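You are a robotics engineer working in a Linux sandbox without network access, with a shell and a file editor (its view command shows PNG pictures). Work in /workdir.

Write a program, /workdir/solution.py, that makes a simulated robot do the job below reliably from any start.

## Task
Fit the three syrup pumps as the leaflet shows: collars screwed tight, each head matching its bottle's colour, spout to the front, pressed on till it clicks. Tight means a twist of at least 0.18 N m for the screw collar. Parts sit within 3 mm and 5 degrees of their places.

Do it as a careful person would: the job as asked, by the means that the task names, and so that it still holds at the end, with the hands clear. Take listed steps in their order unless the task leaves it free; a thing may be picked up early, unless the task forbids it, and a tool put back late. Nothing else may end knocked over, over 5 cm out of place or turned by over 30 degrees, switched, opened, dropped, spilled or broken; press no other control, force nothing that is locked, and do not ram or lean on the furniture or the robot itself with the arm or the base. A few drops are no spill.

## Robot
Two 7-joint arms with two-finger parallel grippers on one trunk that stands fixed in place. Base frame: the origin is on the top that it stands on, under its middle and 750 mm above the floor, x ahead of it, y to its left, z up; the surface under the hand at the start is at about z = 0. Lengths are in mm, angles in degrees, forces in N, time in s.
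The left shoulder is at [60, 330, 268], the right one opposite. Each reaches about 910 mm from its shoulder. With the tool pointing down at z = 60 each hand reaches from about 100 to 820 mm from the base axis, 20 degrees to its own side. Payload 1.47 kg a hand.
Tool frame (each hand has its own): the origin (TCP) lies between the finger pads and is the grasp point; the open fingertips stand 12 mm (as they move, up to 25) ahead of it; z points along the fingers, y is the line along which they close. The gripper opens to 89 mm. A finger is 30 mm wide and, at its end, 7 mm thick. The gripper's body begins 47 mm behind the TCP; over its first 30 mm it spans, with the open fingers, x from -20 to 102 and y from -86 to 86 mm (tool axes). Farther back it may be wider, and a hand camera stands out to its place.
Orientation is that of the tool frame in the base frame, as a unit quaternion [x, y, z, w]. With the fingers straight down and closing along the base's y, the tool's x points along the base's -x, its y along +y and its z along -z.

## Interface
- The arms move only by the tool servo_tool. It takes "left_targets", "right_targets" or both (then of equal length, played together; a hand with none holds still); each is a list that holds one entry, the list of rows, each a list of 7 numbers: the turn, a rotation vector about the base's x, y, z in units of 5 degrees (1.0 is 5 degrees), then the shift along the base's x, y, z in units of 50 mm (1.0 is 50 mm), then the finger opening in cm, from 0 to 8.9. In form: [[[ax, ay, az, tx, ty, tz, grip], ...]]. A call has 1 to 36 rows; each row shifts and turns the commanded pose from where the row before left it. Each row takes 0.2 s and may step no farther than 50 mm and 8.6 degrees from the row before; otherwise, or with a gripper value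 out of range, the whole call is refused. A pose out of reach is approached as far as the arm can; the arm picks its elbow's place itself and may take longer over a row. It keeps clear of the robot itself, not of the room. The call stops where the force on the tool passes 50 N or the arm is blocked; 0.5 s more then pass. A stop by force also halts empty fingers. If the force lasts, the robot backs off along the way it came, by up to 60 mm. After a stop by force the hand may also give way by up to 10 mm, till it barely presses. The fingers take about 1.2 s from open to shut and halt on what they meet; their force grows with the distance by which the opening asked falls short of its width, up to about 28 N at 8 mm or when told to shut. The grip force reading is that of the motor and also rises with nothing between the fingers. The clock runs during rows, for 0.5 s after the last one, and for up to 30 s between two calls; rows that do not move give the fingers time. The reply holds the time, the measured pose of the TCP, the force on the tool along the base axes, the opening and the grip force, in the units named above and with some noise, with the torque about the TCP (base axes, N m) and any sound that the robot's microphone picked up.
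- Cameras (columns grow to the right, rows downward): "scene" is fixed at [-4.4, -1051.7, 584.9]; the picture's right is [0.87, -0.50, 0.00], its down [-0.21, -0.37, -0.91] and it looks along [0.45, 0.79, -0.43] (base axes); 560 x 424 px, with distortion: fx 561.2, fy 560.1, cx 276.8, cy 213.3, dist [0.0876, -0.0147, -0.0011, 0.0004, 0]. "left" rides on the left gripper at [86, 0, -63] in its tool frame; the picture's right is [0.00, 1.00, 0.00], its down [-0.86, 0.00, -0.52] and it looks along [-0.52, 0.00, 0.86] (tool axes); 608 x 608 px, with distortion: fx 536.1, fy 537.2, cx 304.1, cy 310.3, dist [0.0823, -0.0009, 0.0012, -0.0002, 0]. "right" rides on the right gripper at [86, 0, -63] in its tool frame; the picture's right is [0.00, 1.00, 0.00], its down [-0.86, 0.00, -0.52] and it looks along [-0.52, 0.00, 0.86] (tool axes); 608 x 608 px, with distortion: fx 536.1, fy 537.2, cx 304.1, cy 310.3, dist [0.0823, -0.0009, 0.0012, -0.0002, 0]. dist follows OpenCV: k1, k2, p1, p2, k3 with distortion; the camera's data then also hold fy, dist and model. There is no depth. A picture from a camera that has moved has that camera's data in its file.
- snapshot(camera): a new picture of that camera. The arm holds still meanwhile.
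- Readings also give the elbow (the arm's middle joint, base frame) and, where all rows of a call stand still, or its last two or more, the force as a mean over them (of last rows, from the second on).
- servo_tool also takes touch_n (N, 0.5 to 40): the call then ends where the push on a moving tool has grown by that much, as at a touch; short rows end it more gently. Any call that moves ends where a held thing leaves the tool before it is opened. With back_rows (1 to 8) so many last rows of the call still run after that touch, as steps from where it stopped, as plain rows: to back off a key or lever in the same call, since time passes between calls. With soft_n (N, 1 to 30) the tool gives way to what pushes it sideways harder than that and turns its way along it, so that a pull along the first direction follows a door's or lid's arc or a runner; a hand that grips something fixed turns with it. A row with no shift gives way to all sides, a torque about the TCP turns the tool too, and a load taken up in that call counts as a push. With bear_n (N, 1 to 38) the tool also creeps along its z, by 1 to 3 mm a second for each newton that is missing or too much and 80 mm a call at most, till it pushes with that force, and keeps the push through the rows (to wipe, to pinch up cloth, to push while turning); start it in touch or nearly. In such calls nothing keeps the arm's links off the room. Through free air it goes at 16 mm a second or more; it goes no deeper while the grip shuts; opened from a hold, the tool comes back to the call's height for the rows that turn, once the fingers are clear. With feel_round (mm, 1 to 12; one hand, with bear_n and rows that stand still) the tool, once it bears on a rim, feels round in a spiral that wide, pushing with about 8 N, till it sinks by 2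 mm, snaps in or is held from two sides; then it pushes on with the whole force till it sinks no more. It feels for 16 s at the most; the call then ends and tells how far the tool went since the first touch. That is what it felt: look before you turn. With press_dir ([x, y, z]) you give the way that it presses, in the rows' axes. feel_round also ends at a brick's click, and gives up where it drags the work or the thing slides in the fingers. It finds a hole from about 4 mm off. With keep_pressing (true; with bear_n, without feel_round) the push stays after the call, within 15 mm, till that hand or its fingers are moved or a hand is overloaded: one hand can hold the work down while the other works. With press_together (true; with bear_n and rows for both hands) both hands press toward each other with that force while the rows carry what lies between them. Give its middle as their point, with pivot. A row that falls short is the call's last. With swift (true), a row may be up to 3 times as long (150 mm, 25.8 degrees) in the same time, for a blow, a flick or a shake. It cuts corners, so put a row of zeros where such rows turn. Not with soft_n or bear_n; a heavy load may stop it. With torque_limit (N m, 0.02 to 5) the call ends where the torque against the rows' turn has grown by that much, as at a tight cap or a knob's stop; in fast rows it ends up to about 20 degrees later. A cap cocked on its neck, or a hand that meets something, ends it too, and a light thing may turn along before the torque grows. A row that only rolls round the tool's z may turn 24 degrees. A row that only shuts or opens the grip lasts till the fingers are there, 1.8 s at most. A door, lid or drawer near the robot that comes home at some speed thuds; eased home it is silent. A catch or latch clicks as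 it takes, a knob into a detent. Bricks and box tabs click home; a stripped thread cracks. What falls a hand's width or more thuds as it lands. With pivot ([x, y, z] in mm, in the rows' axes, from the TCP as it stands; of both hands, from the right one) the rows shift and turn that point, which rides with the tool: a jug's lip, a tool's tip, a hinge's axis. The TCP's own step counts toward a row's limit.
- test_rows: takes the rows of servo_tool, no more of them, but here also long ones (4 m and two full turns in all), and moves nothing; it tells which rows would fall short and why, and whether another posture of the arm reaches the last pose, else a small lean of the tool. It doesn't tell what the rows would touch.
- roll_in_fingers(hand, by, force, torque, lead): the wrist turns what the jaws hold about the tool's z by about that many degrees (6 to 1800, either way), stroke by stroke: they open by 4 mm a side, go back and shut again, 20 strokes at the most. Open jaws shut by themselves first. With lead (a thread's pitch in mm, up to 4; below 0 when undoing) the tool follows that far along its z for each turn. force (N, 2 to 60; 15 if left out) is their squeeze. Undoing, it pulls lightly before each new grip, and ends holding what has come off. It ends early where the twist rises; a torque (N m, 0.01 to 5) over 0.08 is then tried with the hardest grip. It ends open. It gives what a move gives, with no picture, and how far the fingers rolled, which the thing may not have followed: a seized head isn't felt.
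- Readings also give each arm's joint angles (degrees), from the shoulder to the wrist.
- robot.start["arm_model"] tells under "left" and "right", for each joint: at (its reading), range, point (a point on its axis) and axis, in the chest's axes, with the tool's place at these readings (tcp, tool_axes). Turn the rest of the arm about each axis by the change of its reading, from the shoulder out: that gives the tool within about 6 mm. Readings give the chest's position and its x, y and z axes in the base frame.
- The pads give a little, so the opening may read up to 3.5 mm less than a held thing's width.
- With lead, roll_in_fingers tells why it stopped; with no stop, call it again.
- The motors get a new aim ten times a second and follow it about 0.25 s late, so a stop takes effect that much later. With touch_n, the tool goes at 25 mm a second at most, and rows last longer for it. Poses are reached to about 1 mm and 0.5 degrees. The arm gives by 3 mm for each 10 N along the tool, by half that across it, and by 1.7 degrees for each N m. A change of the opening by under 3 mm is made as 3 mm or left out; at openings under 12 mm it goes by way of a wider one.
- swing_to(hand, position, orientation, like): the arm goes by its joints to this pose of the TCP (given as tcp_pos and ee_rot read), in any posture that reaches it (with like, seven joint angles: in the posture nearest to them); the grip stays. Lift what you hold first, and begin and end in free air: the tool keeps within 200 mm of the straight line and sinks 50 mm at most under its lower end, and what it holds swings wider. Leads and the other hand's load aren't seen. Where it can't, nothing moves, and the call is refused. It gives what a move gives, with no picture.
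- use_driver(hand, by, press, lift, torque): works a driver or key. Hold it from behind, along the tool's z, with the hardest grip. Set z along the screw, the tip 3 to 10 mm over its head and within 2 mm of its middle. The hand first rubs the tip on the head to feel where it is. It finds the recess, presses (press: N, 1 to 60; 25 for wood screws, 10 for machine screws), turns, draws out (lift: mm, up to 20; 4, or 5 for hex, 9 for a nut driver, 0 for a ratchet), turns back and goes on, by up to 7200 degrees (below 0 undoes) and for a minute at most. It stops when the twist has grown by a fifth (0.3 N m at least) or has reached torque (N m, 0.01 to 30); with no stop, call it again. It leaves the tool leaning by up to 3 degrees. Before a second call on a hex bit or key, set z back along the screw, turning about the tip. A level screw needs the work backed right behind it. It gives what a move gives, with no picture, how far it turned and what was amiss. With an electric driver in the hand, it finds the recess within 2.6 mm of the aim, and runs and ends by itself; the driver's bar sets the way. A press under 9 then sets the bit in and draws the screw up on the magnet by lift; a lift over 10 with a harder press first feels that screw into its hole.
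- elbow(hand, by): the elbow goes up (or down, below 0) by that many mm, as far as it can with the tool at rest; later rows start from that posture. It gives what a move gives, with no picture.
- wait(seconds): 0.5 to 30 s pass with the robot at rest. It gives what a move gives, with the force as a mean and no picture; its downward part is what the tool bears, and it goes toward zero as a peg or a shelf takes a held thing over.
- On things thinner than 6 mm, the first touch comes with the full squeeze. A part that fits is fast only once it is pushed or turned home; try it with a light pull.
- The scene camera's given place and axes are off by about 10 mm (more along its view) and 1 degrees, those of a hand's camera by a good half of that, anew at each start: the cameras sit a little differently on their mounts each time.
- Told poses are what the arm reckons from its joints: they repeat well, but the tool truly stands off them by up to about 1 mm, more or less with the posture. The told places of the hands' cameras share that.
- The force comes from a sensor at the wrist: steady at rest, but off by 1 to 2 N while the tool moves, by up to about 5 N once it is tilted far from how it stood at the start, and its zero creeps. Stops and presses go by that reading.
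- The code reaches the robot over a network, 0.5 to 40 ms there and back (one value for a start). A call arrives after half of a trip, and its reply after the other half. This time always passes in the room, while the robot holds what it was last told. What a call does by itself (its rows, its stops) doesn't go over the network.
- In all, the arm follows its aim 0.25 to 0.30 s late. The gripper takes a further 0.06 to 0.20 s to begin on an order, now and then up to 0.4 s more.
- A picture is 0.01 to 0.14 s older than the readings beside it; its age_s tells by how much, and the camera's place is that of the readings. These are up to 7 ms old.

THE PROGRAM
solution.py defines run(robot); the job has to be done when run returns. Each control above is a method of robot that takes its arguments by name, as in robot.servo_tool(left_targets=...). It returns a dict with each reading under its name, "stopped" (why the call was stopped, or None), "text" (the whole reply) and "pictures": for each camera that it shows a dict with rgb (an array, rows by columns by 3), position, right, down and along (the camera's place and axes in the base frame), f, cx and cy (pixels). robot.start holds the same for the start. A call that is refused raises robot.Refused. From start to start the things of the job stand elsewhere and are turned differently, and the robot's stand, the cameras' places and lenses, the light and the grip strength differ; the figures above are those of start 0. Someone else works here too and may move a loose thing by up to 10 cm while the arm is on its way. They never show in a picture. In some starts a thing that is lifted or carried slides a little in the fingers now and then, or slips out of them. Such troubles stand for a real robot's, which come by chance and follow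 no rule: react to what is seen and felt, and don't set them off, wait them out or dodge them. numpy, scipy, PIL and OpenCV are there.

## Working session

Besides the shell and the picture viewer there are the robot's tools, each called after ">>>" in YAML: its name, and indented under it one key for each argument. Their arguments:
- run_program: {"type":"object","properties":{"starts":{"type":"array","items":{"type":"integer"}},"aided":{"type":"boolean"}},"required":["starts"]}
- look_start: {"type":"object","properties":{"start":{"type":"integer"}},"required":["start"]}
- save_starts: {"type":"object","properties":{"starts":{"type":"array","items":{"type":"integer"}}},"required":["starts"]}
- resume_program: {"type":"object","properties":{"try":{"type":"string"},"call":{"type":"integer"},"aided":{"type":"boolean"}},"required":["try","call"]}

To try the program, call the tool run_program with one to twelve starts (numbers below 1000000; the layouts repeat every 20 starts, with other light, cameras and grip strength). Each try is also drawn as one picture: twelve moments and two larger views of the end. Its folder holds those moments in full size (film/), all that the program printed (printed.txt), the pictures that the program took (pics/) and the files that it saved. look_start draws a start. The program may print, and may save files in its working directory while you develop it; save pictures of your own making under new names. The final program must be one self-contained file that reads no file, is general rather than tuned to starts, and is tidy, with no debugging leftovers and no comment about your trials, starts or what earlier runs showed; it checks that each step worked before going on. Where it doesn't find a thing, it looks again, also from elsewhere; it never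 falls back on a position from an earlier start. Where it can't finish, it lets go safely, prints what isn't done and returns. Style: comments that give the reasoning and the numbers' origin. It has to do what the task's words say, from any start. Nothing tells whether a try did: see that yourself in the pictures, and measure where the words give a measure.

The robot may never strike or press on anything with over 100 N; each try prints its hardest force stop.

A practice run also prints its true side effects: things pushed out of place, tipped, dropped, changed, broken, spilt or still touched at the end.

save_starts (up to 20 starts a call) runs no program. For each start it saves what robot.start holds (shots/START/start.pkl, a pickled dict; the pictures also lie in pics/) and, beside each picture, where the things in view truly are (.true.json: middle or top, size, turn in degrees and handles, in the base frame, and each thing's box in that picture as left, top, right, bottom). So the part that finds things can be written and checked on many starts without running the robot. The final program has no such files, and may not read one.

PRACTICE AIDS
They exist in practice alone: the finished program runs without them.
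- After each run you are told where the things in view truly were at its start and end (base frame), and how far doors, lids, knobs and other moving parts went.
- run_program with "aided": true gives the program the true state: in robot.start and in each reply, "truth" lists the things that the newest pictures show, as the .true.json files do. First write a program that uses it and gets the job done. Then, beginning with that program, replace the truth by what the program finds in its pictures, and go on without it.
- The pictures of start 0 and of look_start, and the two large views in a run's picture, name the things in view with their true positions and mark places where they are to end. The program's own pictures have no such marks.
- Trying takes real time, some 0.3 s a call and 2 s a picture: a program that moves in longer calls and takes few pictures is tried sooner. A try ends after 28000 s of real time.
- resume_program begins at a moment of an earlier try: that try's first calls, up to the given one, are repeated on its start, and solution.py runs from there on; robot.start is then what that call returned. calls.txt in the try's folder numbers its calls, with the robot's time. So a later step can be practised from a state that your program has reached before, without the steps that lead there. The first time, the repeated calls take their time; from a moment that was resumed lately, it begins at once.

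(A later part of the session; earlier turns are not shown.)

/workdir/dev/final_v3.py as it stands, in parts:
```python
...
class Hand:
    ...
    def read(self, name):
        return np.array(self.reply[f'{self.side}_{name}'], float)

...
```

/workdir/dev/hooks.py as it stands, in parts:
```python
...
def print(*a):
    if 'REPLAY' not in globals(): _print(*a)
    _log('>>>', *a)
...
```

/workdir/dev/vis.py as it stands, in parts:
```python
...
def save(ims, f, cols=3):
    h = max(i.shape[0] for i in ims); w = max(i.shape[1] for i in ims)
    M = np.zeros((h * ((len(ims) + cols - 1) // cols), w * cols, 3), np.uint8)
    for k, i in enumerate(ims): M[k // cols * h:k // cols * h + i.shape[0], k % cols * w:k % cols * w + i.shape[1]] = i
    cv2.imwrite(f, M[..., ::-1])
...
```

>>> run_program:
  starts: [324,325,326,327,328,329,330,331]
  aided: false

```text
start 324: the program ran to its end; ended at 1224 s after 635 calls; force stops 0; side effects: none; picture: runs/044_start324/film.png
truly, at the start (base frame, mm): syrup rack middle [427.0, -140.0, 74.0], turned -177.0 degrees; syrup pump middle [245.0, 91.0, 92.0], turned -87.0 degrees; syrup pump middle [314.0, 95.0, 92.0], turned -87.0 degrees; syrup pump middle [384.0, 98.0, 92.0], turned -87.0 degrees; screw collar middle [208.0, -68.0, 18.0], turned 33.0 degrees; pump head middle [320.0, -367.0, 21.0], turned -67.0 degrees; screw collar middle [232.0, -140.0, 18.0], turned -87.0 degrees; pump head middle [230.0, -355.0, 21.0], turned -122.0 degrees; screw collar middle [234.0, -202.0, 18.0], turned -87.0 degrees; pump head middle [417.0, -369.0, 21.0], turned 56.0 degrees; pump holder middle [314.0, 95.0, 36.0], turned -87.0 degrees; short blue board middle [307.0, -136.0, 4.0], turned -87.0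 degrees
truly, at the end (base frame, mm): syrup rack middle [429.0, -138.0, 74.0], turned -177.0 degrees; syrup pump middle [335.0, -143.0, 105.0], turned -84.0 degrees; syrup pump middle [430.0, -138.0, 103.0], turned -84.0 degrees; syrup pump middle [524.0, -133.0, 102.0], turned -84.0 degrees; screw collar middle [525.0, -133.0, 137.0], turned 61.0 degrees; pump head middle [525.0, -114.0, 183.0], turned -178.0 degrees; screw collar middle [430.0, -138.0, 138.0], turned -74.0 degrees; pump head middle [430.0, -119.0, 184.0], turned -177.0 degrees; screw collar middle [335.0, -143.0, 139.0], turned -76.0 degrees; pump head middle [335.0, -124.0, 186.0], turned -177.0 degrees; short blue board middle [307.0, -136.0, 4.0], turned -87.0 degrees; pump holder middle [315.0, 95.0, 36.0], turned -87.0 degrees

start 325: the program ran to its end; ended at 1843 s after 945 calls; force stops 0; side effects: none; picture: runs/044_start325/film.png
truly, at the start (base frame, mm): syrup rack middle [365.0, -95.0, 76.0], turned -88.0 degrees; syrup pump middle [314.0, 134.0, 92.0], turned -88.0 degrees; syrup pump middle [384.0, 135.0, 92.0], turned -88.0 degrees; screw collar middle [223.0, -19.0, 18.0], turned -88.0 degrees; pump head middle [324.0, -325.0, 21.0], turned 171.0 degrees; screw collar middle [225.0, -99.0, 18.0], turned -88.0 degrees; pump head middle [253.0, -356.0, 21.0], turned 2.0 degrees; screw collar middle [227.0, -179.0, 18.0], turned -88.0 degrees; pump head middle [425.0, -325.0, 21.0], turned 162.0 degrees; pump holder middle [314.0, 134.0, 36.0], turned -88.0 degrees; leaflet middle [574.0, -441.0, 133.0], turned -89.0 degrees; short blue board middle [300.0, -97.0, 4.0], turned -88.0 degrees
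truly, at the end (base frame, mm): syrup rack middle [365.0, -95.0, 76.0], turned -89.0 degrees; syrup pump middle [363.0, 1.0, 105.0], turned -82.0 degrees; syrup pump middle [365.0, -95.0, 105.0], turned -76.0 degrees; syrup pump middle [368.0, -190.0, 105.0], turned -88.0 degrees; screw collar middle [363.0, 0.0, 140.0], turned -110.0 degrees; pump head middle [344.0, 0.0, 186.0], turned -88.0 degrees; screw collar middle [365.0, -95.0, 140.0], turned -92.0 degrees; pump head middle [346.0, -95.0, 187.0], turned -90.0 degrees; screw collar middle [368.0, -190.0, 140.0], turned -48.0 degrees; pump head middle [349.0, -190.0, 186.0], turned -89.0 degrees; short blue board middle [300.0, -97.0, 4.0], turned -89.0 degrees; leaflet middle [574.0, -441.0, 133.0], turned -89.0 degrees; pump holder middle [314.0, 134.0, 36.0], turned -88.0 degrees
Yellow bottle: the part slipped out of the fingers.
Yellow bottle: the part slipped out of the fingers.
Yellow bottle: the head had to be laid down elsewhere first.
Yellow bottle: the head cannot be brought to its bottle in this grip.
Yellow bottle: the head had to be laid down elsewhere first.

start 326: the program ran to its end; ended at 1179 s after 597 calls; force stops 0; side effects: none; picture: runs/044_start326/film.png
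truly, at the start (base frame, mm): syrup rack middle [378.0, -7.0, 76.0], turned -90.0 degrees; syrup pump middle [261.0, 222.0, 92.0], turned -90.0 degrees; syrup pump middle [331.0, 223.0, 92.0], turned -90.0 degrees; syrup pump middle [401.0, 223.0, 92.0], turned -90.0 degrees; screw collar middle [237.0, 72.0, 18.0], turned -90.0 degrees; pump head middle [337.0, -229.0, 21.0], turned 31.0 degrees; screw collar middle [220.0, -32.0, 18.0], turned -136.0 degrees; pump head middle [225.0, -222.0, 21.0], turned -125.0 degrees; screw collar middle [230.0, -155.0, 18.0], turned -15.0 degrees; pump head middle [415.0, -248.0, 21.0], turned -30.0 degrees; short blue board middle [313.0, -8.0, 4.0], turned -90.0 degrees; pump holder middle [331.0, 223.0, 36.0], turned -90.0 degrees; leaflet middle [585.0, -320.0, 133.0], turned -90.0 degrees
truly, at the end (base frame, mm): syrup rack middle [378.0, -7.0, 76.0], turned -90.0 degrees; syrup pump middle [378.0, -7.0, 105.0], turned -89.0 degrees; syrup pump middle [378.0, -102.0, 105.0], turned -90.0 degrees; syrup pump middle [377.0, 88.0, 105.0], turned -89.0 degrees; screw collar middle [379.0, -102.0, 140.0], turned -86.0 degrees; pump head middle [358.0, 88.0, 186.0], turned -90.0 degrees; screw collar middle [377.0, 88.0, 140.0], turned -145.0 degrees; pump head middle [359.0, -7.0, 186.0], turned -90.0 degrees; screw collar middle [378.0, -7.0, 140.0], turned -35.0 degrees; pump head middle [359.0, -103.0, 186.0], turned -89.0 degrees; short blue board middle [313.0, -7.0, 4.0], turned -90.0 degrees; leaflet middle [585.0, -320.0, 133.0], turned -90.0 degrees; pump holder middle [331.0, 223.0, 36.0], turned -90.0 degrees

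start 327: the program ran to its end; ended at 1201 s after 613 calls; force stops 1, the hardest at 50 N; side effects: none; picture: runs/044_start327/film.png
truly, at the start (base frame, mm): syrup rack middle [386.0, -132.0, 76.0], turned 81.0 degrees; syrup pump middle [265.0, 130.0, 92.0], turned -90.0 degrees; syrup pump middle [335.0, 130.0, 92.0], turned -90.0 degrees; syrup pump middle [405.0, 130.0, 92.0], turned -90.0 degrees; screw collar middle [240.0, -20.0, 18.0], turned -90.0 degrees; pump head middle [337.0, -332.0, 21.0], turned 159.0 degrees; screw collar middle [227.0, -118.0, 18.0], turned -139.0 degrees; pump head middle [226.0, -314.0, 21.0], turned -125.0 degrees; screw collar middle [248.0, -217.0, 18.0], turned -49.0 degrees; pump head middle [416.0, -341.0, 21.0], turned -30.0 degrees; leaflet middle [585.0, -420.0, 133.0], turned -90.0 degrees; short blue board middle [315.0, -100.0, 4.0], turned -90.0 degrees; pump holder middle [335.0, 130.0, 36.0], turned -90.0 degrees
truly, at the end (base frame, mm): syrup rack middle [386.0, -132.0, 76.0], turned 81.0 degrees; syrup pump middle [401.0, -38.0, 105.0], turned -85.0 degrees; syrup pump middle [371.0, -226.0, 105.0], turned -99.0 degrees; syrup pump middle [386.0, -132.0, 105.0], turned -84.0 degrees; screw collar middle [386.0, -132.0, 140.0], turned -106.0 degrees; pump head middle [390.0, -229.0, 186.0], turned 81.0 degrees; screw collar middle [371.0, -226.0, 140.0], turned -158.0 degrees; pump head middle [405.0, -135.0, 186.0], turned 81.0 degrees; screw collar middle [401.0, -38.0, 140.0], turned 10.0 degrees; pump head middle [419.0, -41.0, 186.0], turned 81.0 degrees; short blue board middle [315.0, -100.0, 4.0], turned -90.0 degrees; pump holder middle [335.0, 130.0, 36.0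], turned -90.0 degrees

start 328: the program ran to its end; ended at 1476 s after 754 calls; force stops 0; side effects: none; picture: runs/044_start328/film.png
truly, at the start (base frame, mm): syrup rack middle [380.0, -100.0, 76.0], turned -90.0 degrees; syrup pump middle [265.0, 130.0, 92.0], turned -90.0 degrees; syrup pump middle [335.0, 130.0, 92.0], turned -90.0 degrees; syrup pump middle [405.0, 130.0, 92.0], turned -90.0 degrees; screw collar middle [240.0, -20.0, 18.0], turned -90.0 degrees; pump head middle [315.0, -331.0, 21.0], turned -70.0 degrees; screw collar middle [240.0, -100.0, 18.0], turned -90.0 degrees; pump head middle [226.0, -314.0, 21.0], turned -125.0 degrees; screw collar middle [259.0, -182.0, 18.0], turned 175.0 degrees; pump head middle [412.0, -336.0, 21.0], turned 146.0 degrees; pump holder middle [335.0, 130.0, 36.0], turned -90.0 degrees; short blue board middle [315.0, -100.0, 4.0], turned -90.0 degrees; leaflet middle [585.0, -420.0, 133.0], turned -90.0 degrees
truly, at the end (base frame, mm): syrup rack middle [380.0, -100.0, 76.0], turned -90.0 degrees; syrup pump middle [380.0, -5.0, 105.0], turned -90.0 degrees; syrup pump middle [380.0, -195.0, 105.0], turned -95.0 degrees; syrup pump middle [380.0, -100.0, 105.0], turned -90.0 degrees; screw collar middle [380.0, -100.0, 140.0], turned -100.0 degrees; pump head middle [361.0, -5.0, 186.0], turned -90.0 degrees; screw collar middle [380.0, -5.0, 140.0], turned -110.0 degrees; pump head middle [361.0, -100.0, 186.0], turned -90.0 degrees; screw collar middle [380.0, -195.0, 140.0], turned 120.0 degrees; pump head middle [361.0, -195.0, 186.0], turned -91.0 degrees; short blue board middle [315.0, -100.0, 4.0], turned -90.0 degrees; leaflet middle [585.0, -420.0, 133.0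], turned -90.0 degrees; pump holder middle [335.0, 130.0, 36.0], turned -90.0 degrees
Green bottle: the part slipped out of the fingers.
Yellow bottle: the part slipped out of the fingers.
Yellow bottle: the head is not as it was seen.
Yellow bottle: the head is not as it was seen.

start 329: the program ran to its end; ended at 1510 s after 749 calls; force stops 1, the hardest at 50 N; side effects: none; picture: runs/044_start329/film.png
truly, at the start (base frame, mm): syrup rack middle [429.0, -32.0, 74.0], turned -168.0 degrees; syrup pump middle [260.0, 127.0, 92.0], turned -92.0 degrees; syrup pump middle [330.0, 125.0, 92.0], turned -92.0 degrees; syrup pump middle [400.0, 123.0, 92.0], turned -92.0 degrees; screw collar middle [231.0, -22.0, 18.0], turned -92.0 degrees; pump head middle [297.0, -335.0, 21.0], turned -72.0 degrees; screw collar middle [228.0, -102.0, 18.0], turned -92.0 degrees; pump head middle [208.0, -315.0, 21.0], turned -127.0 degrees; screw collar middle [226.0, -182.0, 18.0], turned -92.0 degrees; pump head middle [397.0, -348.0, 21.0], turned -32.0 degrees; pump holder middle [330.0, 125.0, 36.0], turned -92.0 degrees; short blue board middle [303.0, -104.0, 4.0], turned -92.0 degrees; leaflet middle [581.0, -406.0, 133.0], turned -92.0 degrees
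truly, at the end (base frame, mm): syrup rack middle [432.0, -31.0, 74.0], turned -168.0 degrees; syrup pump middle [340.0, -52.0, 105.0], turned -95.0 degrees; syrup pump middle [432.0, -31.0, 103.0], turned -96.0 degrees; syrup pump middle [524.0, -12.0, 102.0], turned -96.0 degrees; screw collar middle [433.0, -31.0, 138.0], turned -116.0 degrees; pump head middle [522.0, 7.0, 183.0], turned -169.0 degrees; screw collar middle [525.0, -12.0, 136.0], turned -101.0 degrees; pump head middle [429.0, -13.0, 184.0], turned -168.0 degrees; screw collar middle [340.0, -51.0, 139.0], turned -40.0 degrees; pump head middle [337.0, -33.0, 186.0], turned -168.0 degrees; short blue board middle [304.0, -104.0, 4.0], turned -92.0 degrees; pump holder middle [330.0, 126.0, 36.0], turned -92.0 degrees
Red bottle: the part slipped out of the fingers.
Red bottle: the head had to be laid down elsewhere first.

start 330: the program ran to its end; ended at 1481 s after 736 calls; force stops 0; side effects: none; picture: runs/044_start330/film.png
truly, at the start (base frame, mm): syrup rack middle [361.0, -102.0, 76.0], turned -92.0 degrees; syrup pump middle [252.0, 131.0, 92.0], turned -92.0 degrees; syrup pump middle [322.0, 129.0, 92.0], turned -92.0 degrees; syrup pump middle [392.0, 127.0, 92.0], turned -92.0 degrees; screw collar middle [223.0, -18.0, 18.0], turned -92.0 degrees; pump head middle [289.0, -331.0, 21.0], turned -72.0 degrees; screw collar middle [221.0, -98.0, 18.0], turned -92.0 degrees; pump head middle [200.0, -311.0, 21.0], turned -127.0 degrees; screw collar middle [218.0, -178.0, 18.0], turned -92.0 degrees; pump head middle [389.0, -344.0, 21.0], turned -32.0 degrees; leaflet middle [582.0, -431.0, 133.0], turned -90.0 degrees; pump holder middle [322.0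, 129.0, 36.0], turned -92.0 degrees; short blue board middle [296.0, -100.0, 4.0], turned -92.0 degrees
truly, at the end (base frame, mm): syrup rack middle [361.0, -102.0, 76.0], turned -92.0 degrees; syrup pump middle [358.0, -196.0, 105.0], turned -93.0 degrees; syrup pump middle [363.0, -7.0, 105.0], turned -95.0 degrees; syrup pump middle [360.0, -102.0, 105.0], turned -104.0 degrees; screw collar middle [361.0, -102.0, 140.0], turned -107.0 degrees; pump head middle [344.0, -7.0, 186.0], turned -92.0 degrees; screw collar middle [364.0, -7.0, 140.0], turned -85.0 degrees; pump head middle [341.0, -101.0, 186.0], turned -93.0 degrees; screw collar middle [358.0, -196.0, 140.0], turned -49.0 degrees; pump head middle [339.0, -195.0, 186.0], turned -92.0 degrees; short blue board middle [296.0, -100.0, 4.0], turned -92.0 degrees; leaflet middle [582.0, -431.0, 133.0], turned -90.0 degrees; pump holder middle [322.0, 129.0, 36.0], turned -92.0 degrees
Red bottle: the head is not as it was seen.
Red bottle: the right hand was held up at [ 292. -247.   43.].
Red bottle: the right hand was held up at [ 293. -247.   44.].
Red bottle: the head had to be brought into the open first.

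start 331: the program ran to its end; ended at 1152 s after 593 calls; force stops 0; side effects: none; picture: runs/044_start331/film.png
truly, at the start (base frame, mm): syrup rack middle [439.0, -66.0, 74.0], turned -167.0 degrees; syrup pump middle [249.0, 130.0, 92.0], turned -90.0 degrees; syrup pump middle [319.0, 130.0, 92.0], turned -90.0 degrees; syrup pump middle [389.0, 130.0, 92.0], turned -90.0 degrees; screw collar middle [224.0, -20.0, 18.0], turned -90.0 degrees; pump head middle [299.0, -331.0, 21.0], turned -70.0 degrees; screw collar middle [224.0, -100.0, 18.0], turned -90.0 degrees; pump head middle [209.0, -314.0, 21.0], turned -125.0 degrees; screw collar middle [223.0, -180.0, 18.0], turned -90.0 degrees; pump head middle [399.0, -342.0, 21.0], turned -30.0 degrees; pump holder middle [319.0, 130.0, 36.0], turned -90.0 degrees; short blue board middle [299.0, -100.0, 4.0], turned -90.0 degrees; leaflet middle [578.0, -420.0, 133.0], turned -90.0 degrees
truly, at the end (base frame, mm): syrup rack middle [440.0, -66.0, 74.0], turned -168.0 degrees; syrup pump middle [348.0, -86.0, 105.0], turned -94.0 degrees; syrup pump middle [440.0, -66.0, 103.0], turned -93.0 degrees; syrup pump middle [533.0, -45.0, 102.0], turned -93.0 degrees; screw collar middle [534.0, -45.0, 136.0], turned -98.0 degrees; pump head middle [530.0, -27.0, 182.0], turned -168.0 degrees; screw collar middle [349.0, -86.0, 139.0], turned -84.0 degrees; pump head middle [438.0, -48.0, 184.0], turned -167.0 degrees; screw collar middle [442.0, -66.0, 138.0], turned -41.0 degrees; pump head middle [346.0, -67.0, 186.0], turned -168.0 degrees; short blue board middle [299.0, -100.0, 4.0], turned -90.0 degrees; pump holder middle [319.0, 130.0, 36.0], turned -90.0 degrees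; leaflet middle [578.0, -420.0, 133.0], turned -90.0 degrees
```

```bash
cd /workdir; cat dev/ends.py; python3 dev/ends.py 043; cmp solution.py dev/final_v3.py && echo same
```

```text
import sys,glob
from PIL import Image,ImageDraw
ims=[]
for d in sorted(sum((glob.glob(f'/workdir/runs/{p}_start*') for p in sys.argv[1:]),[])):
    im=Image.open(sorted(glob.glob(d+'/film/*.png'))[-1]).convert('RGB'); k=im.width/560
    im=im.crop([int(k*v) for v in (100,90,380,340)]).resize((448,400),Image.LANCZOS).point(lambda v:min(255,int(v*1.35)))
    ImageDraw.Draw(im).text((4,4),d.split('/')[-1],fill=(255,255,0)); ims.append(im)
M=Image.new('RGB',(448*4,400*((len(ims)+3)//4)))
for i,im in enumerate(ims): M.paste(im,(i%4*448,i//4*400))
M.save('/workdir/dev/m.png')
same
```

View /workdir/dev/m.png

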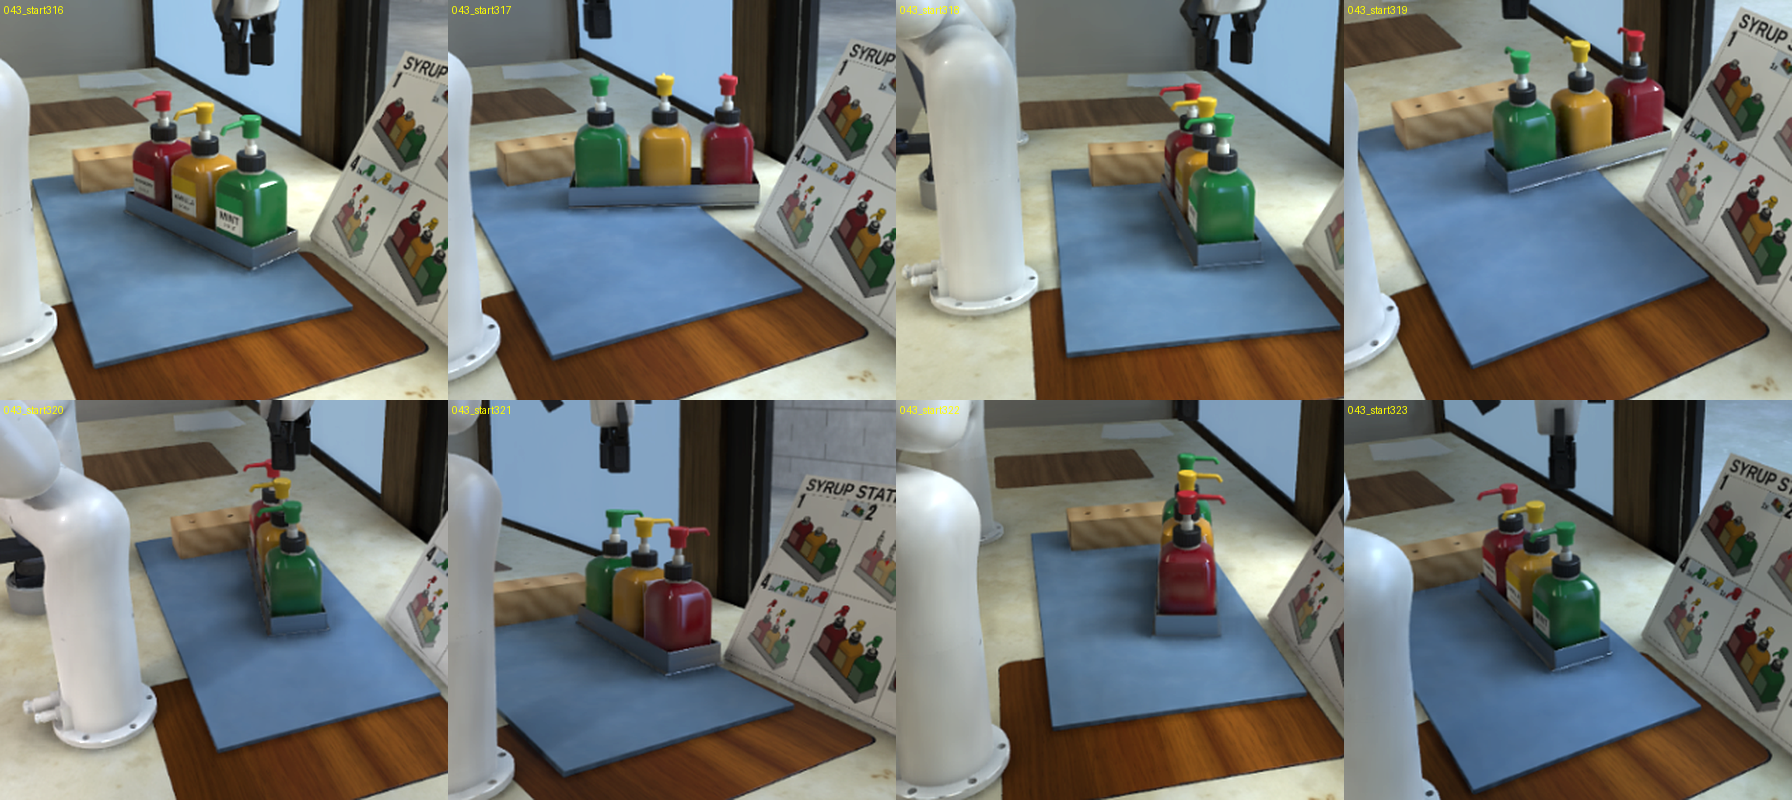

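```bash
cd /workdir; python3 dev/ends.py 044; ls runs/044_start325 | head; head -5 runs/044_start325/calls.txt | cut -c1-300; grep -c . runs/044_start325/calls.txt; grep -n -i -E "snap |snaps|click|heard|thud|stopp" runs/044_start325/calls.txt | grep -v snapshot | cut -c1-220 | head -40
```

```text
calls.txt
film
film.png
pics
printed.txt
solution.py
1 3.3 s swing_to
2 4.2 s servo_tool
3 4.9 s servo_tool
4 8.4 s swing_to
5 9.3 s servo_tool
944
```

View /workdir/dev/m.png

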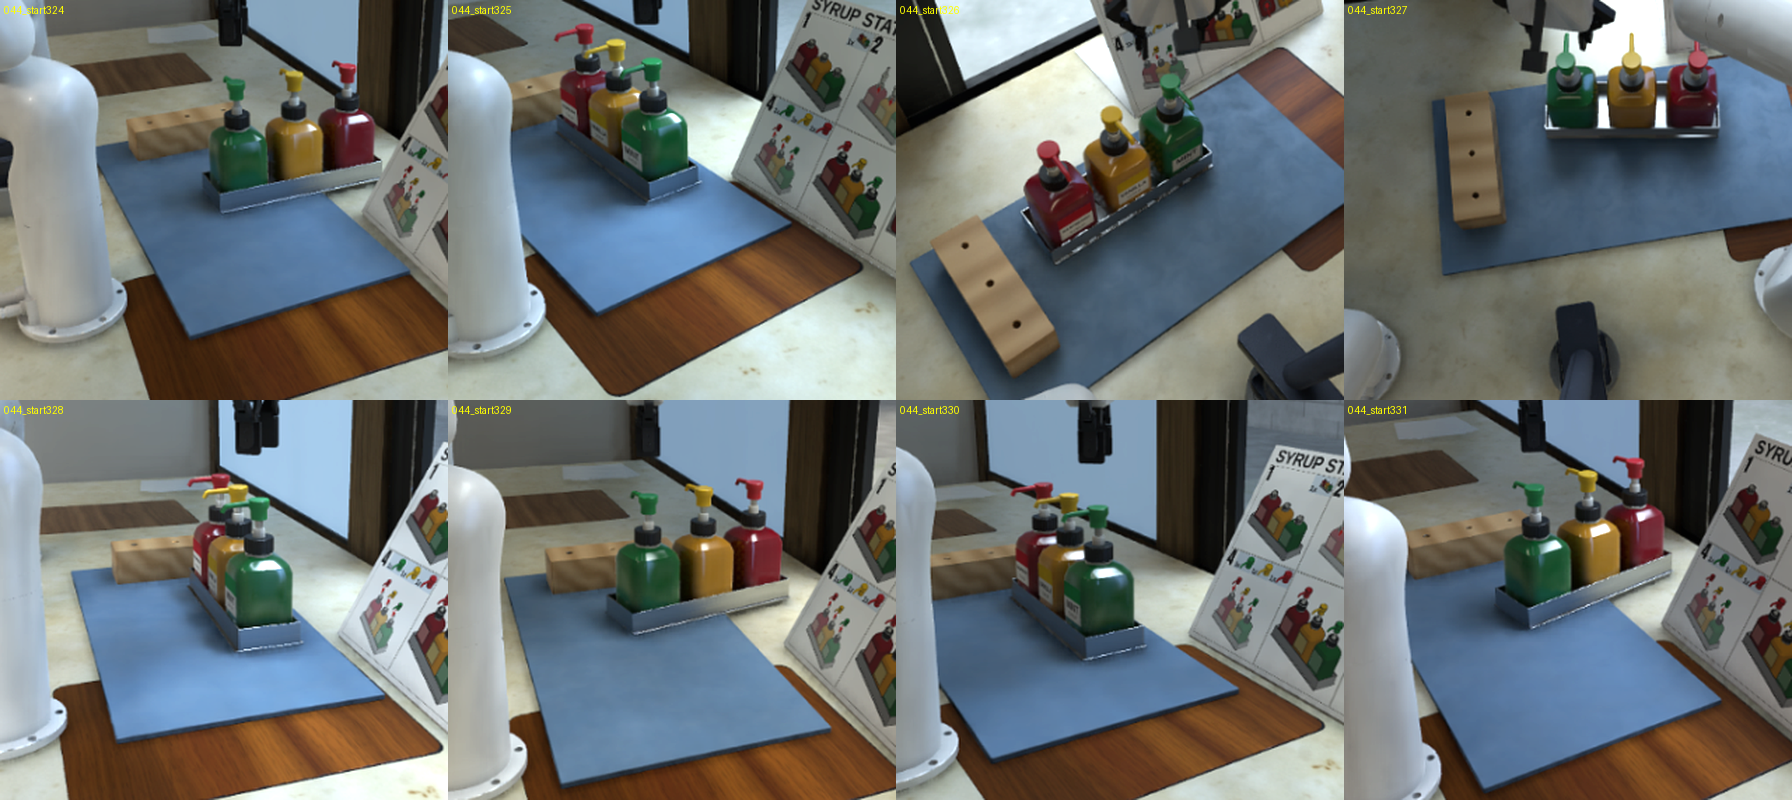

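```bash
cd /workdir; awk '{printf "%s:%s:%s  ", $1,$2,$4; if (NR%8==0) print ""}' runs/044_start325/calls.txt | tail -22; echo; ls runs/044_start325/pics | tail -30; cat dev/hooks.py | head -80; ls runs/044_start330/pics | tail -70 | tr '\n' ' '
```

```text
769:1580.5:servo_tool  770:1580.5:snapshot  771:1585.9:swing_to  772:1586.8:servo_tool  773:1586.8:snapshot  774:1591.6:servo_tool  775:1597.5:swing_to  776:1598.4:servo_tool  
777:1598.4:test_rows  778:1599.5:servo_tool  779:1599.5:snapshot  780:1599.7:test_rows  781:1603.2:servo_tool  782:1603.2:snapshot  783:1603.5:test_rows  784:1604.7:servo_tool  
785:1606.0:servo_tool  786:1606.0:test_rows  787:1608.7:servo_tool  788:1609.8:servo_tool  789:1609.8:test_rows  790:1613.4:servo_tool  791:1613.4:test_rows  792:1614.5:servo_tool  
793:1616.1:swing_to  794:1617.0:servo_tool  795:1617.0:snapshot  796:1622.5:swing_to  797:1623.4:servo_tool  798:1623.4:snapshot  799:1627.7:servo_tool  800:1629.1:swing_to  
801:1630.0:servo_tool  802:1630.0:test_rows  803:1631.2:servo_tool  804:1631.2:snapshot  805:1631.4:test_rows  806:1634.9:servo_tool  807:1634.9:snapshot  808:1635.2:test_rows  
809:1636.4:servo_tool  810:1637.7:servo_tool  811:1637.7:test_rows  812:1639.6:servo_tool  813:1641.0:servo_tool  814:1642.1:servo_tool  815:1642.1:test_rows  816:1645.6:servo_tool  
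817:1651.0:swing_to  818:1652.0:servo_tool  819:1652.0:snapshot  820:1657.4:swing_to  821:1658.3:servo_tool  822:1658.3:snapshot  823:1663.0:servo_tool  824:1664.4:swing_to  
825:1665.3:servo_tool  826:1665.3:test_rows  827:1666.5:servo_tool  828:1666.5:snapshot  829:1666.7:test_rows  830:1670.2:servo_tool  831:1670.2:snapshot  832:1670.5:test_rows  
833:1671.7:servo_tool  834:1673.0:servo_tool  835:1673.0:test_rows  836:1674.2:servo_tool  837:1675.3:servo_tool  838:1675.3:test_rows  839:1678.8:servo_tool  840:1678.8:test_rows  
841:1680.0:servo_tool  842:1686.1:swing_to  843:1687.0:servo_tool  844:1687.0:snapshot  845:1692.5:swing_to  846:1693.4:servo_tool  847:1693.4:snapshot  848:1697.0:servo_tool  
849:1698.3:swing_to  850:1699.2:servo_tool  851:1699.2:test_rows  852:1702.0:servo_tool  853:1703.1:servo_tool  854:1704.5:servo_tool  855:1705.8:servo_tool  856:1707.1:servo_tool  
857:1708.5:servo_tool  858:1709.8:servo_tool  859:1711.1:servo_tool  860:1712.0:servo_tool  861:1712.1:test_rows  862:1713.4:servo_tool  863:1715.1:servo_tool  864:1721.1:swing_to  
865:1722.0:servo_tool  866:1722.0:snapshot  867:1727.5:swing_to  868:1728.4:servo_tool  869:1728.4:snapshot  870:1733.4:servo_tool  871:1738.9:swing_to  872:1739.9:servo_tool  
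873:1739.9:test_rows  874:1747.7:servo_tool  875:1747.7:snapshot  876:1747.9:test_rows  877:1751.4:servo_tool  878:1751.4:snapshot  879:1751.7:test_rows  880:1752.9:servo_tool  
881:1754.2:servo_tool  882:1754.2:test_rows  883:1757.5:servo_tool  884:1757.5:snapshot  885:1758.0:test_rows  886:1760.2:servo_tool  887:1762.5:swing_to  888:1763.4:servo_tool  
889:1763.4:snapshot  890:1764.5:test_rows  891:1766.6:servo_tool  892:1766.6:snapshot  893:1767.7:test_rows  894:1769.7:servo_tool  895:1771.0:servo_tool  896:1772.3:servo_tool  
897:1773.7:servo_tool  898:1775.0:servo_tool  899:1776.3:servo_tool  900:1777.7:servo_tool  901:1779.0:servo_tool  902:1780.3:servo_tool  903:1781.7:servo_tool  904:1783.0:servo_tool  
905:1784.3:servo_tool  906:1785.7:servo_tool  907:1787.0:servo_tool  908:1788.3:servo_tool  909:1789.7:servo_tool  910:1791.0:servo_tool  911:1792.3:servo_tool  912:1793.4:servo_tool  
913:1793.5:test_rows  914:1797.0:servo_tool  915:1797.0:test_rows  916:1798.2:servo_tool  917:1800.4:swing_to  918:1801.3:servo_tool  919:1801.3:snapshot  920:1806.7:swing_to  
921:1807.7:servo_tool  922:1807.7:snapshot  923:1811.8:servo_tool  924:1813.0:swing_to  925:1814.0:servo_tool  926:1814.0:test_rows  927:1816.8:servo_tool  928:1817.9:servo_tool  
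929:1819.2:servo_tool  930:1820.6:servo_tool  931:1821.9:servo_tool  932:1823.2:servo_tool  933:1824.6:servo_tool  934:1825.9:servo_tool  935:1826.8:servo_tool  936:1826.8:test_rows  
937:1828.2:servo_tool  938:1829.7:servo_tool  939:1835.7:swing_to  940:1836.6:servo_tool  941:1836.6:snapshot  942:1842.0:swing_to  943:1843.0:servo_tool  944:1843.0:snapshot  

876_right.json
876_right.png
879_right.json
879_right.png
885_right.json
885_right.png
888_right.json
888_right.png
901_right.json
901_right.png
904_right.json
904_right.png
924_right.json
924_right.png
927_right.json
927_right.png
933_right.json
933_right.png
936_right.json
936_right.png
942_right.json
942_right.png
947_right.json
947_right.png
950_right.json
950_right.png
978_right.json
978_right.png
981_right.json
981_right.png


# ================= practice-only hooks (not in the final program) =================
import pickle, time, traceback, functools, sys
np.set_printoptions(precision=2, suppress=True, linewidth=200)
_run = run
_T0 = time.time()
_clock = [0]
_truth = [None]
_print = print
_LOG = sys.stdout if 'REPLAY' in globals() else open('log.txt', 'w')
def _log(*a): _print(f'[{_clock[0]:6.1f}|{time.time()-_T0:5.0f}]', *a, flush=True, file=_LOG)
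def print(*a):
    if 'REPLAY' not in globals(): _print(*a)
    _log('>>>', *a)
def _P(T): return f'{T[:3,3]} {turn_of(T)}' if T is not None else 'None'
class _Rec:
    def __init__(s, r):
        s.r = r; s.start = r.start; s.Refused = r.Refused; s.log = [('start', {}, s.strip(r.start))]; s.pic = 0; s.n = 0
    def strip(s, rep):
        rep = dict(rep)
        if rep.get('pictures'):
            rep['pictures'] = {k: {**v, 'rgb': cv2.imencode('.png', v['rgb'])[1]} for k, v in rep['pictures'].items()}
        return rep
    def __getattr__(s, name):
        def call(**kw):
            try: rep = getattr(s.r, name)(**kw)
            except s.Refused as e:
                s.log.append((name, kw, str(e))); _log('REFUSED', name, e); raise
            s.n += 1
            s.log.append((name, kw, s.strip(rep))); _clock[0] = rep.get('clock', _clock[0])
            if name == 'snapshot':
                s.pic += 1; _log(f'    pic {s.pic} (call {s.n})')
                if 'truth' in rep: _truth[0] = rep['truth']
            if name == 'test_rows' and 'short' in rep['text']: _log('  test_rows', rep['text'])
            if rep.get('heard') or rep.get('stopped') or name == 'roll_in_fingers':
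                _log(f'  call {s.n}', name, 'heard', rep.get('heard'), 'stopped', str(rep.get('stopped'))[:60], rep.get('right_tcp_pos'), rep.get('right_contact_force'), 'w', rep.get('right_gripper_width'), rep.get('fingers rolled', ''), rep.get('strokes', ''))
            return rep
        return call
def _wrap(cls, name, show):
    if not hasattr(cls, name): print('no hook for', name); return
    f = getattr(cls, name)
    @functools.wraps(f)
    def g(self, *a, **k):
        r = f(self, *a, **k); show(self, r, *a); return r
    setattr(cls, name, g)
def _near(at, word):
    ts = [t for t in (_truth[0] or []) if word(t['name'])]
    if not ts: return ''
    t = min(ts, key=lambda t: norm(np.subtract(t['centre'], at)))
    return f"| true {t['centre']} yaw {t['yaw']} tilt {t['tilt']}"
_WORD = {'pump': lambda n: 'pump' in n and 'head' not in n and 'holder' not in n, 'collar': lambda n: 'collar' in n, 'head': lambda n: 'head' in n}
def _T(x): return f"{x.kind.name} {x.colour} {x.pose[:3,3]} tilt {tilt_of(x.pose):.1f} yaw {bearing(x.pose[:3,0]):.1f} s {x.support:.2f} n {len(x.sightings)}"
def _show_station(S):
    _log('SURVEY rack', _P(S.rack), 'fitted', S.fitted)
    for x in S.loose: _log('    ', _T(x))
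_wrap(Job, 'survey', lambda j, r, *a: _show_station(j.station))
_wrap(Station, 'calibrate', lambda s, r, h, v: _log('calibrate', round(r, 2), _P(inv(h.told_mount) @ h.mount)))
_wrap(Job, 'examine', lambda j, r, kind, b: _log('EXAMINE', kind.name, b, 'off', _P(j.station.offset(r, b)), round(r.support, 2), 'rack yaw %.1f' % bearing(j.station.rack[:3, 0]), _near(r.pose[:3, 3], _WORD[kind.name])))
_wrap(Job, 'press', lambda j, r, axis, zero, f: _log('press:', f, j.hand.tool[:3, 3], 'F', j.hand.force - zero, j.hand.heard))
_wrap(Job, 'pick', lambda j, r, thing, T, w: _log('PICKED', _T(thing), 'w', j.hand.opening, 'tool z', j.hand.tool[:3, 2], j.hand.read('joint angles')))
_wrap(Job, 'line_up', lambda j, r, b: _log('lined up', b, 'off', _P(inv(r) @ j.hand.tool @ j.hold), 'tool z', j.hand.tool[:3, 2]))
_wrap(Job, 'turn_head', lambda j, r, h, a: _log('TURNED', h.colour, round(a, 1)))
_wrap(Job, 'carry_out', lambda j, r, thing, T, w, way: _log('CARRIED OUT', _T(thing), 'w', w, 'tool', _P(T), 'way', way))
_wrap(Hand, 'set_grip', lambda h, r, o: _log('      grip', o, '->', h.opening) if o == 0 else None)
_wrap(Job, 'set_down', lambda j, r: _log('SET DOWN'))
_locate = locate
def locate(shape, T, views, leeway, cover=()):
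    r = _locate(shape, T, views, leeway, cover)
    _log(f'    locate[{sys._getframe(1).f_code.co_name}]', 'moved', _P(inv(T) @ r[0]), 'support', round(r[1], 2))
    if 'SHOW' in globals(): SHOW(sys._getframe(1).f_code.co_name, shape, r[0], views, cover)
    return r
_move = Hand.move
def _m(self, T, rest=0, **o):
    r = _move(self, T, rest, **o)
    if rest == 3: _log('      step', self.tool[:3, 3], 'F', self.force, 'M', self.read('moment'), self.reply.get('heard') or '')
    return r
Hand.move = _m
def run(robot):
    rec = _Rec(robot)
509_right.json 509_right.png 526_right.json 526_right.png 529_right.json 529_right.png 532_right.json 532_right.png 535_right.json 535_right.png 538_right.json 538_right.png 542_right.json 542_right.png 545_right.json 545_right.png 551_right.json 551_right.png 554_right.json 554_right.png 560_right.json 560_right.png 565_right.json 565_right.png 568_right.json 568_right.png 603_right.json 603_right.png 606_right.json 606_right.png 627_right.json 627_right.png 630_right.json 630_right.png 636_right.json 636_right.png 639_right.json 639_right.png 645_right.json 645_right.png 652_right.json 652_right.png 655_right.json 655_right.png 681_right.json 681_right.png 684_right.json 684_right.png 707_right.json 707_right.png 711_right.json 711_right.png 717_right.json 717_right.png 720_right.json 720_right.png 726_right.json 726_right.png 731_right.json 731_right.png 734_right.json 734_right.png 761_right.json 761_right.png 764_right.json 764_right.png 787_right.json 787_right.png 790_right.json 790_right.png 
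```

View /workdir/runs/044_start330/film.png

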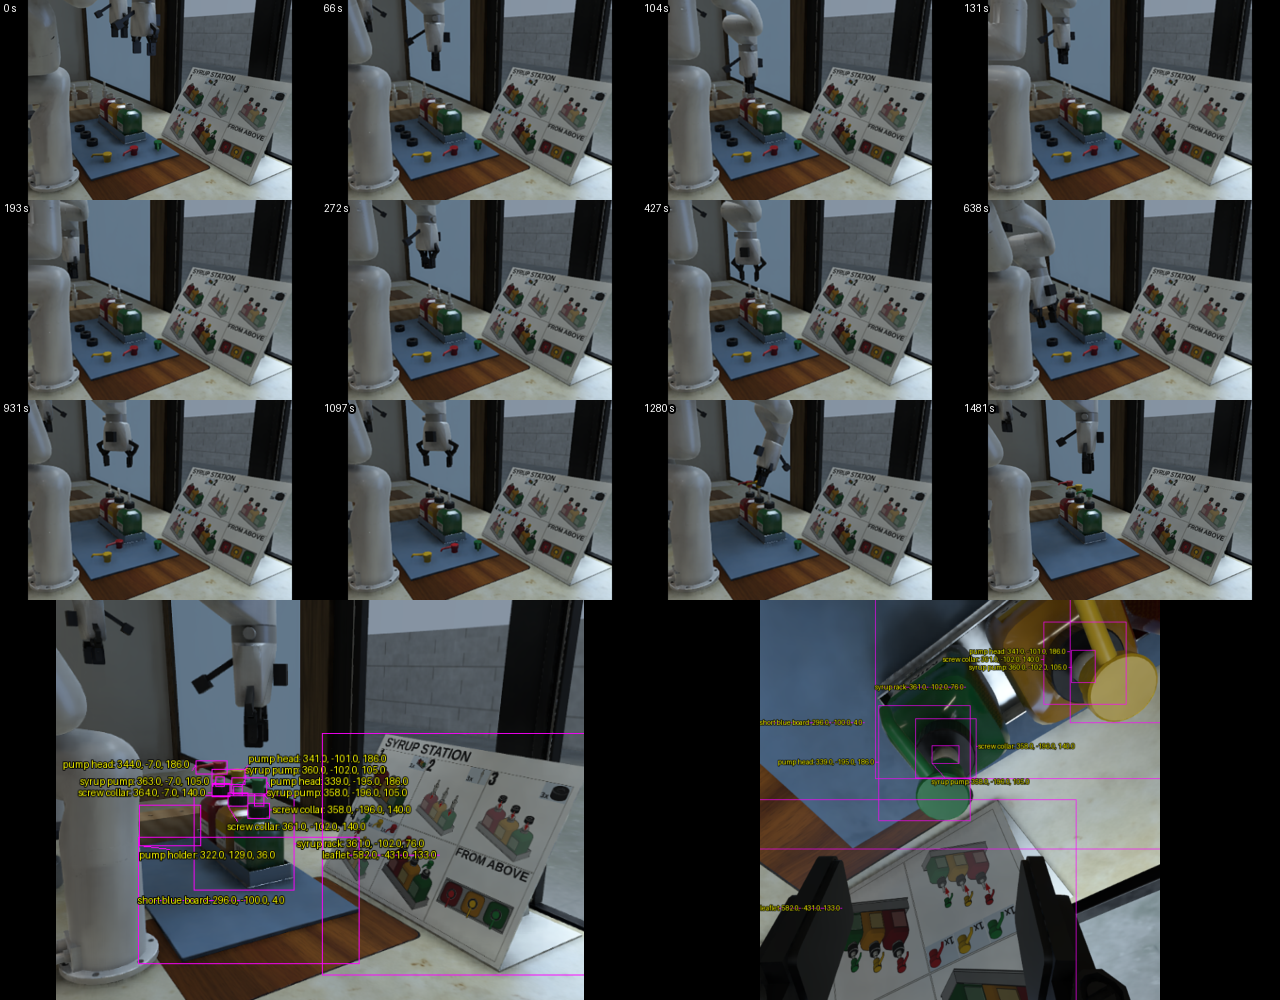

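```bash
cd /workdir; cat > solution.py <<'E'
def run(robot):
    s = robot.start
    print('heard:', s.get('heard'), '| stopped:', s.get('stopped'))
    print({k: s[k] for k in s if k.startswith('right_') and 'joint' not in k})
    print(str(s.get('text'))[:900])
E
```

```text
(no output)
```

>>> resume_program:
  try: "044_start325"
  call: 859
  aided: false

```text
start 325: the program ran to its end; ended at 1711 s after 0 calls; force stops 0; side effects: head yellow is still touched; picture: runs/045_start325/film.png
truly, at the start (base frame, mm): syrup rack middle [365.0, -95.0, 76.0], turned -88.0 degrees; syrup pump middle [314.0, 134.0, 92.0], turned -88.0 degrees; syrup pump middle [384.0, 135.0, 92.0], turned -88.0 degrees; screw collar middle [223.0, -19.0, 18.0], turned -88.0 degrees; pump head middle [324.0, -325.0, 21.0], turned 171.0 degrees; screw collar middle [225.0, -99.0, 18.0], turned -88.0 degrees; pump head middle [253.0, -356.0, 21.0], turned 2.0 degrees; screw collar middle [227.0, -179.0, 18.0], turned -88.0 degrees; pump head middle [425.0, -325.0, 21.0], turned 162.0 degrees; pump holder middle [314.0, 134.0, 36.0], turned -88.0 degrees; leaflet middle [574.0, -441.0, 133.0], turned -89.0 degrees; short blue board middle [300.0, -97.0, 4.0], turned -88.0 degrees
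truly, at the end (base frame, mm): syrup rack middle [365.0, -95.0, 76.0], turned -89.0 degrees; syrup pump middle [363.0, 1.0, 105.0], turned -82.0 degrees; syrup pump middle [365.0, -95.0, 105.0], turned -77.0 degrees; syrup pump middle [368.0, -190.0, 105.0], turned -88.0 degrees; screw collar middle [363.0, 0.0, 140.0], turned -110.0 degrees; pump head middle [344.0, 0.0, 186.0], turned -88.0 degrees; screw collar middle [365.0, -95.0, 140.0], turned -92.0 degrees; pump head middle [346.0, -95.0, 187.0], turned -90.0 degrees; screw collar middle [367.0, -190.0, 140.0], turned -48.0 degrees; pump head middle [425.0, -325.0, 21.0], turned 162.0 degrees; short blue board middle [300.0, -97.0, 4.0], turned -89.0 degrees; pump holder middle [314.0, 134.0, 36.0], turned -88.0 degrees; leaflet middle [574.0, -441.0, 133.0], turned -89.0 degrees
heard: snap | stopped: None
{'right_tcp_pos': [365.1, -94.4, 224.4], 'right_ee_rot': [-0.065, 0.998, 0.002, 0.001], 'right_contact_force': [-1.1, -2.5, 12.7], 'right_mean force': [-1.11, -2.44, 12.82], 'right_moment': [0.13, -0.12, 0.0], 'right_gripper_width': 0.0, 'right_grip_force': 22.1, 'right_elbow': [37.0, -350.0, 564.0]}
clock: 1711.1
left_tcp_pos: [249.9, 545.3, 400.0]
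left_ee_rot: [1.0, -0.002, 0.0, 0.0]
left_contact_force: [1.0, 0.3, 0.4]
left_mean force: [0.98, 0.37, 0.31]
left_moment: [-0.02, 0.12, 0.01]
left_gripper_width: 88.8
left_grip_force: 0.1
left_joint angles: [13.8, -48.1, -33.5, 117.7, -25.0, 103.9, -16.6]
left_elbow: [-116.9, 403.0, 495.7]
right_tcp_pos: [365.1, -94.4, 224.4]
right_ee_rot: [-0.065, 0.998, 0.002, 0.001]
right_contact_force: [-1.1, -2.5, 12.7]
right_mean force: [-1.11, -2.44, 12.82]
right_moment: [0.13, -0.12, 0.0]
right_gripper_width: 0.0
right_grip_force: 22.1
right_joint angles: [38.9, -16.0, -1.2, 134.2, -0.3, 61.5, -149.7]
right_elbow: [37.0, -350.0, 564.0]
right joints allow a turn about the tool's z of: [360.0, -30.0]
chest position: [0.0, -0.0, 268.0]
chest axes: [[1.0, 0.0, 0.0001], [0.0, 1.0, 0.0], [-0.0001, 0.0, 1.0]]
heard: snap
```

```bash
cd /workdir; cp dev/final_v3.py solution.py; cmp solution.py runs/044_start325/solution.py && echo restored
```

```text
restored
```

```bash
cd /workdir; cmp solution.py dev/final_v3.py && for d in runs/043_start* runs/044_start*; do cmp solution.py $d/solution.py || echo DIFF $d; done; echo checked; python3 -c "import ast;ast.parse(open('solution.py').read())"; grep -n -E "open\(|pickle|truth|imwrite|import os|sleep" solution.py; 
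for d in runs/043_start* runs/044_start*; do echo "$d slips $(grep -c slipped $d/printed.txt) moved $(grep -c 'not as it was seen' $d/printed.txt) notdone $(grep -c -E 'Not done|Stopped' $d/printed.txt)"; done
python3 - <<'E'
import glob, json
from PIL import Image, ImageDraw
import numpy as np
sel=[]
for f in sorted(glob.glob('/workdir/runs/044_start330/pics/*_right.json')):
    p=json.load(open(f)); n=int(f.split('/')[-1][:3]); pos=np.array(p['position'])
    if 440<n<570 and pos[2]<260: print(n,pos); sel.append(f.replace('.json','.png'))
sel=sel[:8]
M=Image.new('RGB',(456*4,456*((len(sel)+3)//4)))
for i,f in enumerate(sel):
    im=Image.open(f).convert('RGB').resize((456,456)).point(lambda v:min(255,int(v*1.4))); ImageDraw.Draw(im).text((4,4),f.split('/')[-1],fill=(255,255,0)); M.paste(im,(i%4*456,i//4*456))
M.save('/workdir/dev/m330.png')
E
```

```text
checked
runs/043_start316 slips 0 moved 0 notdone 0
runs/043_start317 slips 0 moved 0 notdone 0
runs/043_start318 slips 0 moved 0 notdone 0
runs/043_start319 slips 1 moved 0 notdone 0
runs/043_start320 slips 1 moved 0 notdone 0
runs/043_start321 slips 0 moved 1 notdone 0
runs/043_start322 slips 0 moved 1 notdone 0
runs/043_start323 slips 0 moved 0 notdone 0
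runs/044_start324 slips 0 moved 0 notdone 0
runs/044_start325 slips 2 moved 0 notdone 0
runs/044_start326 slips 0 moved 0 notdone 0
runs/044_start327 slips 0 moved 0 notdone 0
runs/044_start328 slips 2 moved 2 notdone 0
runs/044_start329 slips 1 moved 0 notdone 0
runs/044_start330 slips 0 moved 1 notdone 0
runs/044_start331 slips 0 moved 0 notdone 0
472 [ 228.8 -306.7  171.1]
506 [ 160.4 -187.3  161.8]
509 [ 156.  -204.9   99.5]
551 [ 399.8 -284.8  171.1]
554 [ 398.3 -285.9  106.5]
560 [ 397.3 -286.5  168.4]
```

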